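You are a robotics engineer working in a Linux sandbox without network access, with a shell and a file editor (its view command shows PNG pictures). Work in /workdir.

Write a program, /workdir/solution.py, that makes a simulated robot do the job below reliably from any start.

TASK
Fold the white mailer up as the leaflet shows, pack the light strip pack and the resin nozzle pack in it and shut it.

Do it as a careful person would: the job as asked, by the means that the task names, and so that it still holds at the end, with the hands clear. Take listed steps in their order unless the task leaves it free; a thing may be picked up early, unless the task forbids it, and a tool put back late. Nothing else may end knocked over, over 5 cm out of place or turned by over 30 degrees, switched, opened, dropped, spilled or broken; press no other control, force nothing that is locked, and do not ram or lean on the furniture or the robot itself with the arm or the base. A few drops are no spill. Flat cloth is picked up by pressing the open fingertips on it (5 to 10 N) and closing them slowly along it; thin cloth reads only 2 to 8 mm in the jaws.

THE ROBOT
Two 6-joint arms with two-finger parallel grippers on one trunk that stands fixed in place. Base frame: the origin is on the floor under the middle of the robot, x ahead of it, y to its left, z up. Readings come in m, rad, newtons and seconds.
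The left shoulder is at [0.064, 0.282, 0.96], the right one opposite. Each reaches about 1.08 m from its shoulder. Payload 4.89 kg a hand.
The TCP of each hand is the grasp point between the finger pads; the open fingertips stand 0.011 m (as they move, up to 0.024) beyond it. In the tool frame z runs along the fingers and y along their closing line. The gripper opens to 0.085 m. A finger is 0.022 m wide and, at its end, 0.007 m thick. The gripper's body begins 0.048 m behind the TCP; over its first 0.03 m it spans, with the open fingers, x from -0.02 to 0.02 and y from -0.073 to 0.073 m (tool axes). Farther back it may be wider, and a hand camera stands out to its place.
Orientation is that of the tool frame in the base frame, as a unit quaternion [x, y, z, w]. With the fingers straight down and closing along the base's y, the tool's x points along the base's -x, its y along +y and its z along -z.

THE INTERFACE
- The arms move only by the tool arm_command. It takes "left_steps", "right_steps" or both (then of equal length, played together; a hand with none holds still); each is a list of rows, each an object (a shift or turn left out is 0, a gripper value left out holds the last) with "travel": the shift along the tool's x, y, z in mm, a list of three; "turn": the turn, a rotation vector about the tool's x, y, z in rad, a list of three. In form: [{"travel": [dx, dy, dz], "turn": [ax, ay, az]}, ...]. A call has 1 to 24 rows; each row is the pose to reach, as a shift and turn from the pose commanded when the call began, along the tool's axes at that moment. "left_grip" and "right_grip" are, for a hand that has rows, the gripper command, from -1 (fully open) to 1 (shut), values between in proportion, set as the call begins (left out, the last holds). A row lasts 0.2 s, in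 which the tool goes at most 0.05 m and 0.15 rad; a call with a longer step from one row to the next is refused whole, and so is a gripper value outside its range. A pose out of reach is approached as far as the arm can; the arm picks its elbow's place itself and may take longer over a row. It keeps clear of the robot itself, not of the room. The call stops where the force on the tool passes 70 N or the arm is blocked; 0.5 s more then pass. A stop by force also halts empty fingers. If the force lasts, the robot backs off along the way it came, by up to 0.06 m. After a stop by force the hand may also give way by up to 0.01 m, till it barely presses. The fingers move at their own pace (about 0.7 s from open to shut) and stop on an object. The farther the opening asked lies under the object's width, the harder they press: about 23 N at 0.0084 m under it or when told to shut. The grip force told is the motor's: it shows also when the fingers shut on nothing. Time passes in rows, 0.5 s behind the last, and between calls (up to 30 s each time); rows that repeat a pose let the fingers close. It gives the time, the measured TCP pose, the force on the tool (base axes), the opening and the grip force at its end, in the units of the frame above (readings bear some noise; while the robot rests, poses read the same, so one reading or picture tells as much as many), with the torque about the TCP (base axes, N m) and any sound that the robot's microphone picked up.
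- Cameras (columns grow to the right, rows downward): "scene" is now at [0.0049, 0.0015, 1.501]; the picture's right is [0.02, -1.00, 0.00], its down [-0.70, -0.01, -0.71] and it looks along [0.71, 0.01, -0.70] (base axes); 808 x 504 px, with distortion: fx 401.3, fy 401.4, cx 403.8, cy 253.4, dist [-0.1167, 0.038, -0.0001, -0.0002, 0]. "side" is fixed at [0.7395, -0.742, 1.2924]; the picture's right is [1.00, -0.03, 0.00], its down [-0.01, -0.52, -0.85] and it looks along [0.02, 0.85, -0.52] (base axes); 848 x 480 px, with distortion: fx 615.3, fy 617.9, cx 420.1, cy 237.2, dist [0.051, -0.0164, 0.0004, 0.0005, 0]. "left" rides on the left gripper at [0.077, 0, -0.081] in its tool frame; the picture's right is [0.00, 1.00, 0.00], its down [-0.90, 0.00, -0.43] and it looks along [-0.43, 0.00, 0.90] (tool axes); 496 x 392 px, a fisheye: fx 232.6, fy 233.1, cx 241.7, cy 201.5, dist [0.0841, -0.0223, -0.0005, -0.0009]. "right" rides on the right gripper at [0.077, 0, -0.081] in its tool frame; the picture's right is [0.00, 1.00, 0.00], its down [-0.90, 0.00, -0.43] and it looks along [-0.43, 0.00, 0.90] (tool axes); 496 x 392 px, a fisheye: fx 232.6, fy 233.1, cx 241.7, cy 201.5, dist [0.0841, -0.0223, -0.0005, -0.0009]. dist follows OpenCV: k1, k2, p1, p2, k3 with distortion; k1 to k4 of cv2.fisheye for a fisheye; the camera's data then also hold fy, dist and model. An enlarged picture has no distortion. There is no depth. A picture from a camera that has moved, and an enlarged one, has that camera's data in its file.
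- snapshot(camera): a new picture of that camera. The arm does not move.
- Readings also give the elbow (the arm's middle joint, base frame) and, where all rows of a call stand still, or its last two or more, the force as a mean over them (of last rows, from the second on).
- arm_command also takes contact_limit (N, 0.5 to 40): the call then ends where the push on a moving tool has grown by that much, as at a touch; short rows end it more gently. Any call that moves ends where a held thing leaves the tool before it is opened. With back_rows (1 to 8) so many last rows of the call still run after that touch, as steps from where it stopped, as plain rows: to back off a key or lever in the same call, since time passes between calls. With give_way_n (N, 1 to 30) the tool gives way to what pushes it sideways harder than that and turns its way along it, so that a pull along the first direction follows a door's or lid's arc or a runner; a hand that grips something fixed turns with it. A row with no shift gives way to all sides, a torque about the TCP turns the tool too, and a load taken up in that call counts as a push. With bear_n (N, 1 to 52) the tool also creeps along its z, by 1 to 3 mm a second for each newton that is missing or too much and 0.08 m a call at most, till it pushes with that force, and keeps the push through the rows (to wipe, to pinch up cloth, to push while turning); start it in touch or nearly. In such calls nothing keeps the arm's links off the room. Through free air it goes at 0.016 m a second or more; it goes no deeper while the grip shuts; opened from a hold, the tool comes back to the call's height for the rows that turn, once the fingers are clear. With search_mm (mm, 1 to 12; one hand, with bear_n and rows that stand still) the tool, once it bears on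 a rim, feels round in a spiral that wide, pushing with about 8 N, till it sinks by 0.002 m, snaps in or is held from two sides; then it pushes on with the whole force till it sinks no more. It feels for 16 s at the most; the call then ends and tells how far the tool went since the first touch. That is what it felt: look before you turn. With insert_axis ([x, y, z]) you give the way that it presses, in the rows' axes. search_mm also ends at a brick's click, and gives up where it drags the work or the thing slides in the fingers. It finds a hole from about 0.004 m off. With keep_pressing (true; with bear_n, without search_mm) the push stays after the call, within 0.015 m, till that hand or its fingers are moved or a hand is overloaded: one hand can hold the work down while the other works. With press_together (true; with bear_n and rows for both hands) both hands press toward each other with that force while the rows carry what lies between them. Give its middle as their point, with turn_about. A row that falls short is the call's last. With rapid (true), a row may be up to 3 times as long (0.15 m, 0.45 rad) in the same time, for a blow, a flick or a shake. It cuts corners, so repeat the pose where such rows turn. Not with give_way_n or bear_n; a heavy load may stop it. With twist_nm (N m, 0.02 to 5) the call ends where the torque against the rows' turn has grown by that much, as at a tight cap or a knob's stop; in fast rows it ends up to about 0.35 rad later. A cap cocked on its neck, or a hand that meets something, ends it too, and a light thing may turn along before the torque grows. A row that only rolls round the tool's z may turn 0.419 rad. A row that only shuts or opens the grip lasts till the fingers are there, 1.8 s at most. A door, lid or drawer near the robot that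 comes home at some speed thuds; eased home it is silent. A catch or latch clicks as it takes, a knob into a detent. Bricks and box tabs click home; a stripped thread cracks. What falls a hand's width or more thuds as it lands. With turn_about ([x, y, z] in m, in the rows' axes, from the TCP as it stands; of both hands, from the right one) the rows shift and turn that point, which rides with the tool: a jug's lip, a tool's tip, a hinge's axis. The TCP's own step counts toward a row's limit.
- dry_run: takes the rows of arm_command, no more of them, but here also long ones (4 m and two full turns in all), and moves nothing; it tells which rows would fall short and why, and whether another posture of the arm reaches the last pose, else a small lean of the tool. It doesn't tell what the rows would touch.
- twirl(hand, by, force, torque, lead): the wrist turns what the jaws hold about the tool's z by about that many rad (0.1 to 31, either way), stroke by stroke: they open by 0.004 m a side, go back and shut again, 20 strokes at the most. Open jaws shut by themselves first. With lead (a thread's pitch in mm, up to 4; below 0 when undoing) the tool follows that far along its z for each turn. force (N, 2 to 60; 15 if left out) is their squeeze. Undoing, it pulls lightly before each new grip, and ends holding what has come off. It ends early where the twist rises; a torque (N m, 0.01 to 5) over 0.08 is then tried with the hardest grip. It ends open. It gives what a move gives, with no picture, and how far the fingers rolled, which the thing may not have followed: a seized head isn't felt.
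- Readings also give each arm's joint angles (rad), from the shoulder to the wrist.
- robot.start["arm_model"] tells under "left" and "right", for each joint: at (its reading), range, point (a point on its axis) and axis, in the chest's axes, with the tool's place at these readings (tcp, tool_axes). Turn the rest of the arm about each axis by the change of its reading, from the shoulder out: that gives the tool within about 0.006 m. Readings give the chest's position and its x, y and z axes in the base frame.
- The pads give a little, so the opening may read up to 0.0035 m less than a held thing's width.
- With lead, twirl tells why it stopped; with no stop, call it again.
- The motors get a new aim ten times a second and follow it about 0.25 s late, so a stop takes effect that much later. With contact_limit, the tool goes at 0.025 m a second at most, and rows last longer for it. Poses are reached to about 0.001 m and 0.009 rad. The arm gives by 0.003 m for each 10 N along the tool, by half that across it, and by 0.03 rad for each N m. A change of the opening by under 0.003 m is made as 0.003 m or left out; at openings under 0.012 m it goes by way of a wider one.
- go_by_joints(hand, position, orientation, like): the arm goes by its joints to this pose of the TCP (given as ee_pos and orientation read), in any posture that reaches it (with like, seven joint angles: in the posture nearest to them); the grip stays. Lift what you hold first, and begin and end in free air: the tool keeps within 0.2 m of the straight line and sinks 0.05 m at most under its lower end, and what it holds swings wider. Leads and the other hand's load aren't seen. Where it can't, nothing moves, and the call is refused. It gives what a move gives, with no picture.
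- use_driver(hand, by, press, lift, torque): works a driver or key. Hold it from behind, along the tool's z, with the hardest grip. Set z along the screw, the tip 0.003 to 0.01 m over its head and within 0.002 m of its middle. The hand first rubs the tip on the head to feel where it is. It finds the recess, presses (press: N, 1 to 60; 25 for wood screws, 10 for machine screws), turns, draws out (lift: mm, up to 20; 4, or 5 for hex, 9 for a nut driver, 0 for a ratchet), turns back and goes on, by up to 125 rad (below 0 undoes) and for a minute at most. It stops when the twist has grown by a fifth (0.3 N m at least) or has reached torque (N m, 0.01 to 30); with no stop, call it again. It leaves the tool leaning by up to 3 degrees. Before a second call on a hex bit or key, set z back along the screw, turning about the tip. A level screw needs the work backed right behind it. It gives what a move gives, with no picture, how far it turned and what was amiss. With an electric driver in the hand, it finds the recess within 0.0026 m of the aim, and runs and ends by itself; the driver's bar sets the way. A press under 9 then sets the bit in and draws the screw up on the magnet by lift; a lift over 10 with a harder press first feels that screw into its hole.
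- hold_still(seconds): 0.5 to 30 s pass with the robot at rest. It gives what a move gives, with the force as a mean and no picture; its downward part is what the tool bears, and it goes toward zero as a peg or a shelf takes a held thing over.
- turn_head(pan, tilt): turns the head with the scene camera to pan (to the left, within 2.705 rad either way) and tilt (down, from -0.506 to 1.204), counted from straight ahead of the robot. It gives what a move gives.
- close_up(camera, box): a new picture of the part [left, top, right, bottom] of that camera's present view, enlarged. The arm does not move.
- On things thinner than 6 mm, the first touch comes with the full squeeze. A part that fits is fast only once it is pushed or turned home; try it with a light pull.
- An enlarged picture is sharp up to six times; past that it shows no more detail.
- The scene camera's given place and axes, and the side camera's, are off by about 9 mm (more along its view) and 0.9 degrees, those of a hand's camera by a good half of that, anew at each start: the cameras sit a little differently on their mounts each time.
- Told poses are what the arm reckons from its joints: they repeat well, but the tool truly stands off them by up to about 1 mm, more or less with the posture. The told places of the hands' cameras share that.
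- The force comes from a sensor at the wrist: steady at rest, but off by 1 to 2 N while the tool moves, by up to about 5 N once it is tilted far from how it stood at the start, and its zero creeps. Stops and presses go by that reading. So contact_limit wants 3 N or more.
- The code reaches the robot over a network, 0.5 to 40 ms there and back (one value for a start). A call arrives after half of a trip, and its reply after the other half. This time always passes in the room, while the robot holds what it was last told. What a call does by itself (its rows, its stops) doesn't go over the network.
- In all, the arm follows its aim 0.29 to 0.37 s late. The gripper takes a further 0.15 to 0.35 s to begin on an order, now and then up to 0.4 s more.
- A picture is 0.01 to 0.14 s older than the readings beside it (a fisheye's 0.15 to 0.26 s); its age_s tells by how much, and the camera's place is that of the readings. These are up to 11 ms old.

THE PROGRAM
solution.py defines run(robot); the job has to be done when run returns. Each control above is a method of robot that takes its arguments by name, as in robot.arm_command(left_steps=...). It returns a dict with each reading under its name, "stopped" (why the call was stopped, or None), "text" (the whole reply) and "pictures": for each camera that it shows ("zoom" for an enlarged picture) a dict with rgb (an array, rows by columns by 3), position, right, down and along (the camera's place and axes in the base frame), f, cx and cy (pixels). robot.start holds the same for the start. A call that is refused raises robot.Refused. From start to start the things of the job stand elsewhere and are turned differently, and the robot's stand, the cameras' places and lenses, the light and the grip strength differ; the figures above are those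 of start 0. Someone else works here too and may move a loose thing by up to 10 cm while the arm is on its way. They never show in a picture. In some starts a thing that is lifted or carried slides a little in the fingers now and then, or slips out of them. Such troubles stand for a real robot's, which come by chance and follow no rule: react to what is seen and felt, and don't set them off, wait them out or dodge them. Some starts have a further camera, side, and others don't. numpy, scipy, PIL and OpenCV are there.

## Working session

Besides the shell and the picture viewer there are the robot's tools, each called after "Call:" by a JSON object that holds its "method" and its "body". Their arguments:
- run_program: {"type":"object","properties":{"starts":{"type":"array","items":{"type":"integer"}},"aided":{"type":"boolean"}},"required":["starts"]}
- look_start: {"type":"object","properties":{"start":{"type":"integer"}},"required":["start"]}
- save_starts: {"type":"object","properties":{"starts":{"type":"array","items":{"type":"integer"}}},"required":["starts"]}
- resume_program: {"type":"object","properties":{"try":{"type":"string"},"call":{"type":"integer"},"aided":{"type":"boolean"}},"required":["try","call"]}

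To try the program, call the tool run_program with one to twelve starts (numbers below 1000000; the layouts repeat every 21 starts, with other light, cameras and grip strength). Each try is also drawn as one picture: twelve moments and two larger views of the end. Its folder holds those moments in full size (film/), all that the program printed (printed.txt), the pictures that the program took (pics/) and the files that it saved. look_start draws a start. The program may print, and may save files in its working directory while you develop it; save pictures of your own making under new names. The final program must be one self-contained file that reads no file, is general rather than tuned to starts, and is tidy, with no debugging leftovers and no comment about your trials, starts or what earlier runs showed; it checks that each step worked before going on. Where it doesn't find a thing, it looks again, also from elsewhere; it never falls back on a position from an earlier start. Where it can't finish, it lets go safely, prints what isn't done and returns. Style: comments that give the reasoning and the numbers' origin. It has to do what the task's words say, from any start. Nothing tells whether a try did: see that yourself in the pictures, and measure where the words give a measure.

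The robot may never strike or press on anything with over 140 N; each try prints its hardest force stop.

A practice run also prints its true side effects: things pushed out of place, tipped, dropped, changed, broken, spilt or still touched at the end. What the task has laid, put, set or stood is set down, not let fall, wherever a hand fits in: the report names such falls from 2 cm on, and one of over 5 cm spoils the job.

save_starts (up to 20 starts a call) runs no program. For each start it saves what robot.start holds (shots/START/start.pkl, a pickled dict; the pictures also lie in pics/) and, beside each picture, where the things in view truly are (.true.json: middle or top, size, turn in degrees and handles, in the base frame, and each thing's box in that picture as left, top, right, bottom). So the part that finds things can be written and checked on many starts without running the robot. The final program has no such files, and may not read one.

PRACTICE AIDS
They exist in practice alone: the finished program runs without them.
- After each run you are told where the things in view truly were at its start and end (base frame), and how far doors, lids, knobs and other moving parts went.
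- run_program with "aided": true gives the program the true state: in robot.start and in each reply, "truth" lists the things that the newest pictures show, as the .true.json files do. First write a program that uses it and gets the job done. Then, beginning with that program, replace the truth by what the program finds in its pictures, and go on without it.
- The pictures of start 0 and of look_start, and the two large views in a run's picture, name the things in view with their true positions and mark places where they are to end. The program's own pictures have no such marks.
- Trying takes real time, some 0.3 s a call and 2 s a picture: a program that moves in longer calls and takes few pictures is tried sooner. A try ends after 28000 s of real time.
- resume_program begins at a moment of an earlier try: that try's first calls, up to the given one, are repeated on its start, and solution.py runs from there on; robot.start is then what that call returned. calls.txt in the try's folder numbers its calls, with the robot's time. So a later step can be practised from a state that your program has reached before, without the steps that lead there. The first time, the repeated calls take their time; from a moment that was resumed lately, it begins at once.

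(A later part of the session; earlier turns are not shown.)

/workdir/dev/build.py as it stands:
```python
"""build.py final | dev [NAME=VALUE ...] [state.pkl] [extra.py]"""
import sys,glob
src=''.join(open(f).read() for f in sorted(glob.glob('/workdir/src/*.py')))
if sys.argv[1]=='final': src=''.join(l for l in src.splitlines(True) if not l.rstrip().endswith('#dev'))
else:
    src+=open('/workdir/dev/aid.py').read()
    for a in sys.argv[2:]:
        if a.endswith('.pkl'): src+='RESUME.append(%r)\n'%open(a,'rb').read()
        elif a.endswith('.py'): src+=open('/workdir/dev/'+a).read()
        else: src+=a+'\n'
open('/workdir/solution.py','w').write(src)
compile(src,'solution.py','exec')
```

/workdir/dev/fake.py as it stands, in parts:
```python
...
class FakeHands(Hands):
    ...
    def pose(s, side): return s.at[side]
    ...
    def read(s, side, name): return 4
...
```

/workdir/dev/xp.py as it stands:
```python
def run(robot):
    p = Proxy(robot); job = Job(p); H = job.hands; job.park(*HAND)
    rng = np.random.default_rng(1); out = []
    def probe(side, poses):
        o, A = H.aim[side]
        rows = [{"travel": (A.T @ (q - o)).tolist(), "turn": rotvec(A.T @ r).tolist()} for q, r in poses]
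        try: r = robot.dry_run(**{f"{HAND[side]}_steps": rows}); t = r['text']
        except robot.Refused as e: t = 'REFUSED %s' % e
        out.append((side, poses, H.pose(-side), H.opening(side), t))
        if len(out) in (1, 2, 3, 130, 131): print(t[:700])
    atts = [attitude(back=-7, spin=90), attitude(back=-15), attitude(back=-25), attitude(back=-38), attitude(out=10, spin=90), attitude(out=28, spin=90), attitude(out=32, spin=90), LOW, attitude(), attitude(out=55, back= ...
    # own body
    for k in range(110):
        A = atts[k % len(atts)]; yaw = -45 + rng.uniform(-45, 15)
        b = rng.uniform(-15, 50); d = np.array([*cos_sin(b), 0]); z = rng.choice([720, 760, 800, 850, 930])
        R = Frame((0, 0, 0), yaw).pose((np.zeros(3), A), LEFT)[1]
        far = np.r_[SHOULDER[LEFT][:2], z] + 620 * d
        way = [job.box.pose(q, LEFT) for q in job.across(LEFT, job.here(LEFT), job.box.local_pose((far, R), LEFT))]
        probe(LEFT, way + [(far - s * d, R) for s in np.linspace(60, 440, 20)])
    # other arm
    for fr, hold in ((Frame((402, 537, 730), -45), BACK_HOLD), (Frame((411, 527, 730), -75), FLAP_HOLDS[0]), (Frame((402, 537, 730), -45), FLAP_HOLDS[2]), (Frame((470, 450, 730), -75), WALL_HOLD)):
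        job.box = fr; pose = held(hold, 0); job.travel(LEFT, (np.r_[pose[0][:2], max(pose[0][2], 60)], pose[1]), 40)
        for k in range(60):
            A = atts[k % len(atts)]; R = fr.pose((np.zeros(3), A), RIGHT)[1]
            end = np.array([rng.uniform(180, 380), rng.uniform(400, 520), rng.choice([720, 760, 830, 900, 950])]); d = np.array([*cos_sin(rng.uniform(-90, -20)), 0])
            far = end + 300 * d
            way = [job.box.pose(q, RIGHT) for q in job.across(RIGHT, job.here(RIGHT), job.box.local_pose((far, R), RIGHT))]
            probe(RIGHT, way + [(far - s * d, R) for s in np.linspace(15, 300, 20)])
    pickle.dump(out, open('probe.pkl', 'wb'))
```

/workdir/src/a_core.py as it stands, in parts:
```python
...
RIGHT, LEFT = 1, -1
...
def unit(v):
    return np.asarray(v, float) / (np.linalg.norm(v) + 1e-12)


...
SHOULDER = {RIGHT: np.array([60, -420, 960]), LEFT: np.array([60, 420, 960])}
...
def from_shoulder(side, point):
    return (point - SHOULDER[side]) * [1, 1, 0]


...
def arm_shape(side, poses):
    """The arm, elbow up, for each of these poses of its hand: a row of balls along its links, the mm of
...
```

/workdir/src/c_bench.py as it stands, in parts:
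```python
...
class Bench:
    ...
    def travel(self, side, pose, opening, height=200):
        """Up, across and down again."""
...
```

Call:
{"method": "run_program", "body": {"starts": [41], "aided": true}}

```text
start 41: the program crashed; ended at 31 s after 238 calls; force stops 0; side effects: none; picture: runs/078_start41/film.png
truly, at the start (base frame, m): white mailer middle [0.562, 0.62, 0.731], turned 3.0 degrees; light strip pack middle [0.7, 0.292, 0.738], turned -156.0 degrees; white mailer inside top [0.562, 0.624, 0.733], turned 3.0 degrees; resin nozzle pack middle [0.764, 0.414, 0.738], turned -177.0 degrees; white mailer left front ear middle [0.458, 0.532, 0.731], turned to -0.0 degrees (shut 90.0, open 0.0); water bottle cap middle [0.75, -0.17, 1.051], turned -135.0 degrees; water bottle middle [0.75, -0.17, 0.976], turned -135.0 degrees; white mailer left wall top middle [0.412, 0.612, 0.731], turned to 0.0 degrees (shut 90.0, open 0.0); white mailer left outer wall middle [0.445, 0.614, 0.731], turned to -0.0 degrees (shut 90.0, open 0.0); white mailer left inner wall middle [0.38, 0.61, 0.731], turned to 0.0 degrees (shut 90.0, open 0.0); white mailer front wall middle [0.567, 0.536, 0.731], turned to 0.0 degrees (shut 90.0, open 0.0); white mailer left back ear middle [0.45, 0.696, 0.731], turned to 0.0 degrees (shut 90.0, open 0.0); white mailer back wall middle [0.558, 0.703, 0.731], turned to -0.0 degrees (shut 90.0, open 0.0); white mailer right front ear middle [0.675, 0.543, 0.731], turned to -0.0 degrees (shut 90.0, open 0.0); white mailer left lid wing middle [0.456, 0.78, 0.731], turned to 0.0 degrees (shut 90.0, open 0.0); white mailer right outer wall middle [0.68, 0.625, 0.731], turned to -0.0 degrees (shut 90.0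, open 0.0)
truly, at the end (base frame, m): white mailer middle [0.562, 0.62, 0.731], turned 3.0 degrees; light strip pack middle [0.7, 0.292, 0.738], turned -156.0 degrees; white mailer inside top [0.562, 0.624, 0.733], turned 3.0 degrees; resin nozzle pack middle [0.764, 0.414, 0.738], turned -177.0 degrees; white mailer left inner wall middle [0.38, 0.61, 0.731], turned to 0.0 degrees (shut 90.0, open 0.0); white mailer left wall top middle [0.412, 0.612, 0.731], turned to 0.0 degrees (shut 90.0, open 0.0); white mailer left outer wall middle [0.445, 0.614, 0.731], turned to -0.0 degrees (shut 90.0, open 0.0); white mailer left back ear middle [0.45, 0.696, 0.731], turned to 0.0 degrees (shut 90.0, open 0.0); white mailer left front ear middle [0.458, 0.532, 0.731], turned to -0.0 degrees (shut 90.0, open 0.0); white mailer left lid wing middle [0.456, 0.78, 0.731], turned to 0.0 degrees (shut 90.0, open 0.0); water bottle middle [0.75, -0.17, 0.976], turned -135.0 degrees; water bottle cap middle [0.75, -0.17, 1.051], turned -135.0 degrees; white mailer back wall middle [0.558, 0.703, 0.731], turned to -0.0 degrees (shut 90.0, open 0.0); white mailer lid middle [0.554, 0.785, 0.731], turned to -0.0 degrees (shut 90.0, open 0.0); white mailer front wall middle [0.567, 0.536, 0.731], turned to 0.0 degrees (shut 90.0, open 0.0); duster middle [0.262, 0.991, 0.746], its own corners [[0.156, 1.033, 0.733], [0.266, 1.058, 0.733], [0.288, 0.884, 0.733], [0.282, 1.006, 0.747]], 27% lying open
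truly, parts that move: white mailer left front ear turns from 90 (shut) to 0 (open) degrees: -0 at the start, -0 to -0 on the way, -0 at the end; white mailer left wall top turns from 90 (shut) to 0 (open) degrees: 0 at the start, 0 to 0 on the way, 0 at the end; white mailer left outer wall turns from 90 (shut) to 0 (open) degrees: -0 at the start, -0 to -0 on the way, -0 at the end; white mailer left inner wall turns from 90 (shut) to 0 (open) degrees: 0 at the start, 0 to 0 on the way, 0 at the end; white mailer front wall turns from 90 (shut) to 0 (open) degrees: 0 at the start, 0 to 0 on the way, 0 at the end; white mailer left back ear turns from 90 (shut) to 0 (open) degrees: 0 at the start, 0 to 0 on the way, 0 at the end; white mailer back wall turns from 90 (shut) to 0 (open) degrees: -0 at the start, -0 to -0 on the way, -0 at the end; white mailer right front ear turns from 90 (shut) to 0 (open) degrees: -0 at the start, -0 to -0 on the way, -0 at the end
left hand would fall short: row 18, 19, 20, 21, 22, 23, 24 (row 18: the arm would meet the robot's body; short by 0.014 m and 0.0 rad; no clear posture reaches the last pose from here)
left hand would fall short: row 18, 19, 20, 21, 22, 23, 24 (row 18: the arm would meet the robot's body; short by 0.015 m and 0.0 rad; no clear posture reaches the last pose from here; it does with the tool turned by [0.506, 0.105, 0.105] rad about the base axes)
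left hand would fall short: row 15, 16, 17, 18, 19, 20, 21, 22, 23, 24 (row 15: the arm would meet the robot's body; short by 0.02 m and 0.0 rad; no clear posture reaches the last pose from here; it does with the tool turned by [-0.454, 0.192, -0.157] rad about the base axes)
right hand would fall short: row 19, 20, 21, 22, 23, 24 (row 19: the arm would meet the other arm; short by 0.015 m and 0.0 rad; no clear posture reaches the last pose from here; it does with the tool turned by [0.367, 0.367, 0.0] rad about the base axes)
every row is in reach
Traceback (most recent call last):
  File "solution.py", line 2047, in run
    job.box = fr; pose = held(hold, 0); job.travel(LEFT, (np.r_[pose[0][:2], max(pose[0][2], 60)], pose[1]), 40)
                                        ~~~~~~~~~~^^^^^^^^^^^^^^^^^^^^^^^^^^^^^^^^^^^^^^^^^^^^^^^^^^^^^^^^^^^^^^
  File "solution.py", line 844, in travel
    self.go(side, *self.across(side, start, end), pose, opening=opening, still=1)
    ~~~~~~~^^^^^^^^^^^^^^^^^^^^^^^^^^^^^^^^^^^^^^^^^^^^^^^^^^^^^^^^^^^^^^^^^^^^^^
  File "solution.py", line 806, in go
    return self.hands.move({side: way}, None if opening is None else {side: opening}, **options)
           ~~~~~~~~~~~~~~~^^^^^^^^^^^^^^^^^^^^^^^^^^^^^^^^^^^^^^^^^^^^^^^^^^^^^^^^^^^^^^^^^^^^^^
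  File "solution.py", line 261, in move
    raise Trouble(f"a hand was stopped ({why})")
<run_path>.Trouble: a hand was stopped (out of reach)
```

```bash
cd /workdir; tail -2 runs/078_start41/calls.log | cut -c1-400; python3 - <<'EOF'
s=open('dev/xp.py').read()
s=s.replace("        if len(out) in (1, 2, 3, 130, 131): print(t[:700])\n","        pickle.dump(out, open('probe.pkl', 'wb'))\n")
s=s.replace("; job.travel(LEFT, (np.r_[pose[0][:2], max(pose[0][2], 60)], pose[1]), 40)","\n        with suppress(Trouble): job.travel(LEFT, (np.r_[pose[0][:2], max(pose[0][2], 60)], pose[1]), 40)")
s=s.replace("range(110)","range(150)")
open('dev/xp.py','w').write(s)
EOF
python3 dev/build.py dev xp.py
```

```text
#7 t=26.3 [-1] n=4 {} {} e=[[-0.5, 0.3, -0.5]] F=[[-0.0, 0.0, -0.0], [0.0, 0.0, -0.0]] | 
#8 t=31.2 [-1] n=24 {-1: 40} {} e=[[0.0, 0.0, 0.0]] F=[[0.0, 1.0, 0.0], [-0.0, 1.0, -0.0]] | left hand out of reach, approached as far as the arm can: row 21 (row 21: the arm would meet the robot's body; short by 0.018 m and 0.0 rad)
```

Call:
{"method": "run_program", "body": {"starts": [41]}}

```text
start 41: the program ran to its end; ended at 53 s after 401 calls; force stops 0; side effects: none; picture: runs/079_start41/film.png
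truly, at the start (base frame, m): white mailer middle [0.562, 0.62, 0.731], turned 3.0 degrees; light strip pack middle [0.7, 0.292, 0.738], turned -156.0 degrees; white mailer inside top [0.562, 0.624, 0.733], turned 3.0 degrees; resin nozzle pack middle [0.764, 0.414, 0.738], turned -177.0 degrees; white mailer left front ear middle [0.458, 0.532, 0.731], turned to -0.0 degrees (shut 90.0, open 0.0); water bottle cap middle [0.75, -0.17, 1.051], turned -135.0 degrees; water bottle middle [0.75, -0.17, 0.976], turned -135.0 degrees; white mailer left wall top middle [0.412, 0.612, 0.731], turned to 0.0 degrees (shut 90.0, open 0.0); white mailer left outer wall middle [0.445, 0.614, 0.731], turned to -0.0 degrees (shut 90.0, open 0.0); white mailer left inner wall middle [0.38, 0.61, 0.731], turned to 0.0 degrees (shut 90.0, open 0.0); white mailer front wall middle [0.567, 0.536, 0.731], turned to 0.0 degrees (shut 90.0, open 0.0); white mailer left back ear middle [0.45, 0.696, 0.731], turned to 0.0 degrees (shut 90.0, open 0.0); white mailer back wall middle [0.558, 0.703, 0.731], turned to -0.0 degrees (shut 90.0, open 0.0); white mailer right front ear middle [0.675, 0.543, 0.731], turned to -0.0 degrees (shut 90.0, open 0.0); white mailer left lid wing middle [0.456, 0.78, 0.731], turned to 0.0 degrees (shut 90.0, open 0.0); white mailer right outer wall middle [0.68, 0.625, 0.731], turned to -0.0 degrees (shut 90.0, open 0.0)
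truly, at the end (base frame, m): white mailer middle [0.562, 0.62, 0.731], turned 3.0 degrees; light strip pack middle [0.7, 0.292, 0.738], turned -156.0 degrees; white mailer inside top [0.562, 0.624, 0.733], turned 3.0 degrees; resin nozzle pack middle [0.764, 0.414, 0.738], turned -177.0 degrees; white mailer left front ear middle [0.458, 0.532, 0.731], turned to -0.0 degrees (shut 90.0, open 0.0); white mailer left outer wall middle [0.445, 0.614, 0.731], turned to -0.0 degrees (shut 90.0, open 0.0); white mailer left wall top middle [0.412, 0.612, 0.731], turned to 0.0 degrees (shut 90.0, open 0.0); white mailer left inner wall middle [0.38, 0.61, 0.731], turned to 0.0 degrees (shut 90.0, open 0.0); white mailer front wall middle [0.567, 0.536, 0.731], turned to 0.0 degrees (shut 90.0, open 0.0); white mailer left back ear middle [0.45, 0.696, 0.731], turned to 0.0 degrees (shut 90.0, open 0.0); white mailer back wall middle [0.558, 0.703, 0.731], turned to -0.0 degrees (shut 90.0, open 0.0); white mailer right front ear middle [0.675, 0.543, 0.731], turned to -0.0 degrees (shut 90.0, open 0.0); white mailer left lid wing middle [0.456, 0.78, 0.731], turned to 0.0 degrees (shut 90.0, open 0.0); white mailer right outer wall middle [0.68, 0.625, 0.731], turned to -0.0 degrees (shut 90.0, open 0.0); white mailer lid middle [0.554, 0.785, 0.731], turned to -0.0 degrees (shut 90.0, open 0.0); white mailer right back ear middle [0.667, 0.707, 0.731], turned to 0.0 degrees (shut 90.0, open 0.0)
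truly, parts that move: white mailer left front ear turns from 90 (shut) to 0 (open) degrees: -0 at the start, -0 to -0 on the way, -0 at the end; white mailer left wall top turns from 90 (shut) to 0 (open) degrees: 0 at the start, 0 to 0 on the way, 0 at the end; white mailer left outer wall turns from 90 (shut) to 0 (open) degrees: -0 at the start, -0 to -0 on the way, -0 at the end; white mailer left inner wall turns from 90 (shut) to 0 (open) degrees: 0 at the start, 0 to 0 on the way, 0 at the end; white mailer front wall turns from 90 (shut) to 0 (open) degrees: 0 at the start, 0 to 0 on the way, 0 at the end; white mailer left back ear turns from 90 (shut) to 0 (open) degrees: 0 at the start, 0 to 0 on the way, 0 at the end; white mailer back wall turns from 90 (shut) to 0 (open) degrees: -0 at the start, -0 to -0 on the way, -0 at the end; white mailer right front ear turns from 90 (shut) to 0 (open) degrees: -0 at the start, -0 to -0 on the way, -0 at the end
```

```bash
cd /workdir; cat > /tmp/t5.py <<'EOF'
exec(open('/workdir/dev/fake.py').read())
import collections
D=pickle.load(open('/workdir/runs/079_start41/probe.pkl','rb'))
B=[];NEG=[]
print(collections.Counter((d[0],re.search(r'\(row \d+: ([^;]*)',d[4]).group(1) if 'row ' in d[4] and '(row' in d[4] else d[4][:30]) for d in D))
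for side,poses,other,w,t in D:
    m=re.search(r'\(row (\d+): ([^;]*); short by ([\d.]+) m and ([\d.]+)',t)
    if not m:
        if 'every' in t: NEG+=[(side,p,other) for p in poses[4:]]
        continue
    k=int(m.group(1))-1
    if k<5: continue
    NEG+=[(side,p,other) for p in poses[4:k]]
    a,b=poses[k-1],poses[k]; L=np.linalg.norm(b[0]-a[0]); s=float(m.group(3))*1000
    B.append((side,m.group(2),(b[0]-unit(b[0]-a[0])*min(s,L),b[1]),other))
pickle.dump((B,NEG),open('/tmp/bound.pkl','wb'))
for side,why,p,other in B:
    if 'body' in why and side==LEFT:
        balls,st,lim=arm_shape(side,[p]); balls=balls[0]
        cam=p[0]+p[1]@[80,0,-95]
        up=np.linspace(balls[0],balls[7],20); d=lambda X,Y: np.linalg.norm(np.atleast_2d(X)[:,None]-np.atleast_2d(Y),axis=2).min()
        print('lim %4.0f'%lim[0],'z',p[0][2].round(),'r %3.0f'%np.linalg.norm(from_shoulder(side,p[0])),'| upper: w1 %3.0f w2 %3.0f hand %3.0f cam %3.0f'%(d(balls[24:32],up),d(balls[32:40],up),d(balls[40:],up),d(cam,up)),
          '| sh: w1 %3.0f w2 %3.0f hand %3.0f cam %3.0f'%tuple(d(X,np.linspace(SHOULDER[side],SHOULDER[side]-150*Z,9)) for X in (balls[24:32],balls[32:40],balls[40:],cam)), '| xmin %3.0f'%balls[24:,0].min(), (p[1][:,2]).round(1))
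EOF
python3 /tmp/t5.py | sort -k2 -n | awk 'NR<=2 || NR%2==0' | cut -c1-300
```

```text
lim  -26 z 760.0 r 300 | upper: w1 138 w2  88 hand 229 cam 274 | sh: w1 148 w2 162 hand 277 cam 249 | xmin 126 [ 0.1 -0.1 -1. ]
lim  -26 z 760.0 r 326 | upper: w1 139 w2  89 hand 238 cam 292 | sh: w1 149 w2 164 hand 276 cam 279 | xmin 135 [ 0.2 -0.5 -0.8]
lim  -25 z 760.0 r 275 | upper: w1 140 w2  90 hand 233 cam 195 | sh: w1 150 w2 163 hand 275 cam 213 | xmin 181 [ 0.  0. -1.]
lim  -25 z 760.0 r 357 | upper: w1 140 w2  90 hand 239 cam 195 | sh: w1 148 w2 166 hand 263 cam 250 | xmin 119 [ 0.4 -0.8 -0.5]
lim  -25 z 800.0 r 288 | upper: w1 140 w2  90 hand 237 cam 258 | sh: w1 150 w2 165 hand 272 cam 236 | xmin 172 [ 0.1  0.1 -1. ]
lim  -25 z 800.0 r 325 | upper: w1 140 w2  91 hand 239 cam 202 | sh: w1 151 w2 166 hand 277 cam 224 | xmin  72 [ 0.3 -0.1 -0.9]
lim  -24 z 720.0 r 259 | upper: w1 140 w2  91 hand 232 cam 338 | sh: w1 151 w2 163 hand 266 cam 312 | xmin  33 [ 0.1 -0.2 -1. ]
lim  -23 z 760.0 r 326 | upper: w1 140 w2  91 hand 230 cam 231 | sh: w1 150 w2 162 hand 279 cam 229 | xmin  86 [ 0.3 -0.2 -0.9]
lim  -23 z 850.0 r 278 | upper: w1 142 w2  92 hand 240 cam 215 | sh: w1 153 w2 166 hand 262 cam 189 | xmin 127 [ 0.2  0.3 -0.9]
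lim  -21 z 720.0 r 320 | upper: w1 142 w2  93 hand 230 cam 318 | sh: w1 152 w2 163 hand 278 cam 286 | xmin  48 [ 0.4 -0.3 -0.8]
lim  -20 z 720.0 r 290 | upper: w1 144 w2  95 hand 233 cam 191 | sh: w1 148 w2 172 hand 242 cam 187 | xmin  49 [ 0.5 -0.7 -0.5]
lim  -20 z 760.0 r 307 | upper: w1 141 w2  93 hand 220 cam 311 | sh: w1 151 w2 163 hand 281 cam 284 | xmin 106 [ 0.1  0.1 -1. ]
lim  -20 z 800.0 r 331 | upper: w1 141 w2  94 hand 219 cam 221 | sh: w1 152 w2 163 hand 282 cam 236 | xmin 149 [ 0.2  0.1 -1. ]
lim  -19 z 850.0 r 335 | upper: w1 142 w2  94 hand 220 cam 279 | sh: w1 153 w2 163 hand 281 cam 258 | xmin 171 [ 0.4  0.2 -0.9]
lim  -18 z 760.0 r 304 | upper: w1 144 w2  96 hand 228 cam 168 | sh: w1 155 w2 174 hand 269 cam 209 | xmin 103 [ 0.3 -0.7 -0.7]
lim  -18 z 800.0 r 330 | upper: w1 142 w2  95 hand 220 cam 222 | sh: w1 153 w2 164 hand 283 cam 239 | xmin 122 [ 0.2  0.2 -1. ]
lim  -18 z 850.0 r 333 | upper: w1 142 w2  95 hand 221 cam 226 | sh: w1 153 w2 164 hand 281 cam 255 | xmin 179 [ 0.3  0.3 -0.9]
lim  -17 z 930.0 r 371 | upper: w1 143 w2  96 hand 219 cam 223 | sh: w1 153 w2 164 hand 283 cam 258 | xmin 137 [ 0.5  0.3 -0.8]
lim  -16 z 800.0 r 259 | upper: w1 145 w2  98 hand 219 cam 277 | sh: w1 156 w2 177 hand 259 cam 273 | xmin  86 [ 0.1 -0.2 -1. ]
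lim  -16 z 800.0 r 368 | upper: w1 143 w2  97 hand 220 cam 265 | sh: w1 154 w2 164 hand 280 cam 269 | xmin  54 [ 0.4  0.1 -0.9]
lim  -14 z 720.0 r 185 | upper: w1 146 w2 100 hand 213 cam 195 | sh: w1 157 w2 179 hand 201 cam 126 | xmin  96 [-0.2 -0.7 -0.7]
lim  -13 z 800.0 r 280 | upper: w1 144 w2 100 hand 205 cam 253 | sh: w1 155 w2 181 hand 260 cam 260 | xmin 105 [ 0.2 -0.5 -0.8]
lim  -12 z 760.0 r 311 | upper: w1 144 w2 101 hand 208 cam 258 | sh: w1 155 w2 165 hand 285 cam 271 | xmin 184 [ 0.2  0.2 -1. ]
lim  -12 z 930.0 r 264 | upper: w1 147 w2 102 hand 213 cam 139 | sh: w1 159 w2 181 hand 240 cam 190 | xmin  87 [ 0.3  0.3 -0.9]
lim  -10 z 720.0 r 313 | upper: w1 145 w2 102 hand 206 cam 359 | sh: w1 156 w2 165 hand 283 cam 334 | xmin  57 [ 0.1  0.1 -1. ]
lim  -10 z 760.0 r 366 | upper: w1 145 w2 102 hand 209 cam 369 | sh: w1 156 w2 166 hand 277 cam 384 | xmin  22 [ 0.4  0.1 -0.9]
lim   -8 z 720.0 r 314 | upper: w1 145 w2 104 hand 201 cam 339 | sh: w1 156 w2 165 hand 283 cam 300 | xmin  86 [ 0.1  0.1 -1. ]
lim   -6 z 720.0 r 340 | upper: w1 141 w2 107 hand 175 cam 273 | sh: w1 150 w2 162 hand 268 cam 239 | xmin 152 [ 0.3  0.  -1. ]
lim   -6 z 760.0 r 367 | upper: w1 144 w2 106 hand 188 cam 256 | sh: w1 155 w2 166 hand 273 cam 278 | xmin 197 [ 0.3 -0.1 -0.9]
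lim   -5 z 720.0 r 314 | upper: w1 143 w2 108 hand 178 cam 275 | sh: w1 152 w2 163 hand 277 cam 264 | xmin 183 [ 0.1  0.2 -1. ]
lim   -5 z 760.0 r 398 | upper: w1 145 w2 107 hand 203 cam 270 | sh: w1 152 w2 163 hand 265 cam 280 | xmin 122 [ 0.6 -0.4 -0.7]
lim   -5 z 800.0 r 365 | upper: w1 144 w2 106 hand 187 cam 258 | sh: w1 155 w2 167 hand 279 cam 268 | xmin 165 [ 0.3  0.3 -0.9]
lim   -5 z 850.0 r 229 | upper: w1 149 w2 107 hand 191 cam 113 | sh: w1 160 w2 188 hand 229 cam 178 | xmin 128 [ 0.  0. -1.]
lim   -4 z 720.0 r 356 | upper: w1 144 w2 109 hand 182 cam 264 | sh: w1 151 w2 163 hand 267 cam 255 | xmin 105 [ 0.4 -0.  -0.9]
lim   -3 z 760.0 r 379 | upper: w1 143 w2 110 hand 176 cam 282 | sh: w1 154 w2 166 hand 266 cam 268 | xmin 124 [ 0.4  0.1 -0.9]
lim   -3 z 760.0 r 379 | upper: w1 145 w2 109 hand 183 cam 285 | sh: w1 155 w2 167 hand 268 cam 271 | xmin  69 [ 0.4  0.2 -0.9]
lim   -3 z 800.0 r 420 | upper: w1 142 w2 111 hand 180 cam 262 | sh: w1 151 w2 164 hand 255 cam 299 | xmin 135 [ 0.6 -0.3 -0.7]
lim   -3 z 850.0 r 439 | upper: w1 146 w2 108 hand 215 cam 243 | sh: w1 156 w2 166 hand 264 cam 316 | xmin  97 [ 0.8 -0.4 -0.5]
lim   -2 z 760.0 r 400 | upper: w1 141 w2 111 hand 171 cam 308 | sh: w1 147 w2 161 hand 252 cam 296 | xmin  38 [ 0.6  0.1 -0.8]
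lim   -1 z 760.0 r 378 | upper: w1 143 w2 112 hand 166 cam 353 | sh: w1 153 w2 166 hand 263 cam 346 | xmin 130 [ 0.4  0.2 -0.9]
lim   -1 z 800.0 r 426 | upper: w1 147 w2 112 hand 208 cam 253 | sh: w1 148 w2 160 hand 260 cam 303 | xmin -13 [ 0.9  0.2 -0.5]
lim   -0 z 850.0 r 215 | upper: w1 146 w2 112 hand 156 cam 214 | sh: w1 157 w2 194 hand 213 cam 223 | xmin  54 [ 0.1 -0.2 -1. ]
lim    2 z 800.0 r 191 | upper: w1 146 w2 115 hand 146 cam 118 | sh: w1 157 w2 198 hand 195 cam 117 | xmin  81 [-0.1 -0.7 -0.7]
lim    3 z 850.0 r 428 | upper: w1 139 w2 118 hand 139 cam 275 | sh: w1 149 w2 169 hand 243 cam 328 | xmin 185 [ 0.7 -0.1 -0.7]
lim    4 z 930.0 r 455 | upper: w1 139 w2 119 hand 159 cam 246 | sh: w1 150 w2 171 hand 238 cam 343 | xmin 170 [ 0.8 -0.4 -0.5]
lim    7 z 800.0 r 426 | upper: w1 141 w2 122 hand 148 cam 269 | sh: w1 147 w2 164 hand 240 cam 309 | xmin 125 [ 0.7 -0.1 -0.7]
lim    9 z 800.0 r 400 | upper: w1 140 w2 124 hand 124 cam 285 | sh: w1 147 w2 166 hand 242 cam 285 | xmin 151 [ 0.5  0.3 -0.8]
lim    9 z 800.0 r 433 | upper: w1 153 w2 122 hand 204 cam 259 | sh: w1 152 w2 163 hand 262 cam 310 | xmin  19 [ 0.9  0.  -0.5]
lim   10 z 760.0 r 218 | upper: w1 167 w2 122 hand 225 cam 303 | sh: w1 180 w2 197 hand 241 cam 290 | xmin  13 [ 0.1 -0.4 -0.9]
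lim   13 z 720.0 r 375 | upper: w1 148 w2 127 hand 147 cam 298 | sh: w1 149 w2 163 hand 253 cam 265 | xmin 131 [ 0.4  0.1 -0.9]
lim   18 z 720.0 r 350 | upper: w1 151 w2 132 hand 144 cam 321 | sh: w1 151 w2 165 hand 262 cam 273 | xmin 184 [ 0.4  0.2 -0.9]
lim   22 z 930.0 r 224 | upper: w1 239 w2 226 hand 137 cam 105 | sh: w1 264 w2 289 hand 225 cam 148 | xmin -41 [ 0.6 -0.7 -0.4]
lim   24 z 850.0 r 214 | upper: w1 166 w2 138 hand 144 cam 209 | sh: w1 180 w2 217 hand 215 cam 236 | xmin  49 [ 0.1 -0.5 -0.9]
lim   27 z 850.0 r 224 | upper: w1 170 w2 141 hand 148 cam 211 | sh: w1 184 w2 220 hand 223 cam 239 | xmin  49 [ 0.2 -0.5 -0.8]
lim   32 z 720.0 r 460 | upper: w1 209 w2 191 hand 147 cam 337 | sh: w1 185 w2 195 hand 254 cam 361 | xmin 200 [ 0.7  0.  -0.7]
lim   34 z 930.0 r 186 | upper: w1 198 w2 171 hand 149 cam 109 | sh: w1 215 w2 247 hand 195 cam 126 | xmin  22 [ 0.  0. -1.]
lim   35 z 930.0 r 220 | upper: w1 251 w2 236 hand 150 cam 124 | sh: w1 279 w2 304 hand 230 cam 157 | xmin -83 [ 0.7 -0.6 -0.4]
lim   42 z 930.0 r 260 | upper: w1 235 w2 219 hand 157 cam 100 | sh: w1 259 w2 287 hand 248 cam 173 | xmin  61 [ 0.3 -0.8 -0.5]
lim   46 z 850.0 r 215 | upper: w1 217 w2 192 hand 161 cam 140 | sh: w1 238 w2 268 hand 225 cam 152 | xmin -66 [ 0.6 -0.7 -0.4]
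lim   50 z 930.0 r 258 | upper: w1 194 w2 165 hand 166 cam 112 | sh: w1 211 w2 242 hand 242 cam 162 | xmin  31 [ 0.3 -0.1 -0.9]
lim   54 z 930.0 r 285 | upper: w1 231 w2 215 hand 169 cam 101 | sh: w1 254 w2 283 hand 263 cam 184 | xmin   7 [ 0.6 -0.7 -0.4]
lim   56 z 930.0 r 204 | upper: w1 202 w2 171 hand 171 cam 104 | sh: w1 220 w2 247 hand 213 cam 162 | xmin  58 [ 0.  0. -1.]
lim   57 z 930.0 r 293 | upper: w1 208 w2 185 hand 172 cam 102 | sh: w1 227 w2 260 hand 262 cam 202 | xmin  96 [ 0.2 -0.7 -0.7]
lim   61 z 930.0 r 208 | upper: w1 272 w2 253 hand 176 cam 160 | sh: w1 306 w2 331 hand 238 cam 176 | xmin 125 [-0.1 -0.9 -0.5]
lim   62 z 930.0 r 239 | upper: w1 233 w2 206 hand 177 cam 224 | sh: w1 257 w2 285 hand 244 cam 257 | xmin  10 [ 0.3 -0.4 -0.9]
lim   64 z 930.0 r 209 | upper: w1 264 w2 241 hand 179 cam 163 | sh: w1 296 w2 322 hand 238 cam 175 | xmin  -3 [ 0.3 -0.7 -0.7]
lim   81 z 930.0 r 191 | upper: w1 288 w2 267 hand 196 cam 198 | sh: w1 329 w2 352 hand 242 cam 196 | xmin  59 [-0.  -0.9 -0.5]
lim   90 z 720.0 r 497 | upper: w1 255 w2 239 hand 219 cam 337 | sh: w1 219 w2 224 hand 298 cam 383 | xmin  95 [ 0.9 -0.  -0.5]
```

```bash
cd /workdir; cat > /tmp/t6.py <<'EOF'
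exec(open('/workdir/dev/fake.py').read())
import collections
B,NEG=pickle.load(open('/tmp/bound.pkl','rb'))
print(collections.Counter((b[0],b[1]) for b in B), len(NEG))
d=lambda X,Y: np.linalg.norm(np.atleast_2d(X)[:,None]-np.atleast_2d(Y),axis=2).min()
def parts(side,p):
    b=arm_shape(side,[p])[0][0]; L=lambda k: np.linspace(b[8*k],b[8*k+7],20)
    return dict(col=np.linspace(SHOULDER[side],SHOULDER[side]-150*Z,9), sh=np.linspace(SHOULDER[side],b[0],9), up=L(0), el=L(1), fore=L(2), w1=L(3), w2=L(4), hand=L(5), cam=p[0]+p[1]@[80,0,-95], tip=p[0]+np.linspace([0,0,-90],[0,0,15],9)@p[1].T)
def feats(side,p,other,own):
    A=parts(side,p); O=A if own else parts(-side,other)
    return {(a,o):d(A[a],O[o]) for a in (('w1','w2','hand','cam','tip') if own else ('fore','w1','w2','hand','cam','tip')) for o in (('col','sh','up') if own else O)}
for own in (True,False):
    neg=[feats(*n,own) for n in NEG if (n[0]==LEFT)==own]
    lo={k:min(f[k] for f in neg) for k in neg[0]}
    pos=[feats(b[0],b[2],b[3],own) for b in B if ('body' in b[1] and b[0]==LEFT if own else 'other' in b[1])]
    G=collections.defaultdict(list)
    for f in pos:
        k=min(f,key=lambda k:f[k]-lo[k]); G[k].append(round(f[k]))
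    for k,v in G.items(): print(k,'free down to',round(lo[k]),'hit at',sorted(v))
EOF
python3 /tmp/t6.py
```

```text
Counter({(1, 'the arm would meet the other arm'): 147, (-1, "the arm would meet the robot's body"): 133, (1, 'joint 3 at its end (1 is at the shoulder)'): 12, (1, "the arm would meet the robot's body"): 6, (-1, 'joint 4 at its end (1 is at the shoulder)'): 1}) 4912
('w2', 'col') free down to 161 hit at [160, 161, 162, 162, 163, 163, 163, 163, 163, 163, 163, 163, 163, 163, 164, 164, 164, 164, 164, 164, 165, 165, 165, 165, 165, 166, 166, 166, 166, 166, 166, 166, 166, 167, 167, 168, 176, 198, 224, 231]
('w1', 'up') free down to 138 hit at [138, 139, 139, 140, 140, 140, 143, 144, 144, 144, 144, 144, 144, 144, 145, 145, 145, 146, 146, 146, 147, 147, 147, 148, 148, 148, 149, 151, 154, 155, 162, 167]
('hand', 'col') free down to 203 hit at [195, 195, 201, 207, 216, 235]
('w2', 'sh') free down to 100 hit at [101, 102, 102, 102, 102, 102, 102]
('w2', 'up') free down to 88 hit at [89, 90, 90, 90, 90, 91, 91, 91, 92, 93]
('cam', 'sh') free down to 100 hit at [100, 100, 100, 101, 102, 102, 103, 104, 108, 108, 110]
('hand', 'sh') free down to 142 hit at [137, 141, 142, 144, 144, 148, 161, 163, 164, 177]
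('tip', 'sh') free down to 101 hit at [101, 106, 112, 118]
('w1', 'col') free down to 147 hit at [147, 147, 147, 148, 148, 148, 149, 149, 158]
('cam', 'col') free down to 125 hit at [121]
('hand', 'up') free down to 124 hit at [124, 147]
('w1', 'sh') free down to 148 hit at [148]
('w2', 'sh') free down to 119 hit at [119, 121, 121, 121, 121, 122, 122, 122, 122, 123, 124, 125, 127, 128, 129, 129, 130, 133, 134, 134, 135, 135, 136, 147, 148]
('hand', 'up') free down to 80 hit at [80, 82, 83, 84, 84, 87, 88, 88, 89, 89, 90, 93, 94, 97]
('w1', 'sh') free down to 121 hit at [122, 122, 122, 123, 124, 126, 137, 140]
('cam', 'sh') free down to 99 hit at [95, 97, 98, 99, 100, 100, 102, 104, 104, 104, 106, 107, 107, 108, 108, 108, 108, 108, 110, 111, 111, 116, 140]
('hand', 'sh') free down to 113 hit at [113, 116, 118, 119, 120, 121, 122, 122, 122, 130, 131, 131, 132, 132, 134, 134, 135, 136, 136, 139, 139, 140, 144, 148, 148, 154]
('tip', 'up') free down to 102 hit at [109, 120, 141, 152, 158, 159, 161]
('tip', 'sh') free down to 102 hit at [114, 121, 128, 130, 134, 140, 143, 148, 149]
('fore', 'sh') free down to 241 hit at [233, 241, 245, 256, 259, 263]
('cam', 'up') free down to 92 hit at [91, 103, 103, 104, 104, 106, 106, 106]
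('w1', 'up') free down to 88 hit at [88, 93, 96, 97, 97, 99]
('w2', 'cam') free down to 238 hit at [250, 253]
('w1', 'el') free down to 171 hit at [169, 187]
('hand', 'cam') free down to 213 hit at [206, 214]
('w1', 'fore') free down to 236 hit at [230]
('w2', 'fore') free down to 190 hit at [187]
('w2', 'el') free down to 156 hit at [153]
('w2', 'up') free down to 81 hit at [81]
('tip', 'cam') free down to 170 hit at [166]
('w2', 'w2') free down to 146 hit at [158]
('w2', 'col') free down to 188 hit at [186]
('fore', 'hand') free down to 347 hit at [342]
('tip', 'hand') free down to 125 hit at [125]
```

```bash
cd /workdir && ls && wc -l src/*
```

```text
dev
pics
runs
shots
solution.py
src
start0
  263 src/a_core.py
  496 src/b_vision.py
  564 src/c_bench.py
  584 src/d_job.py
 1907 total
```

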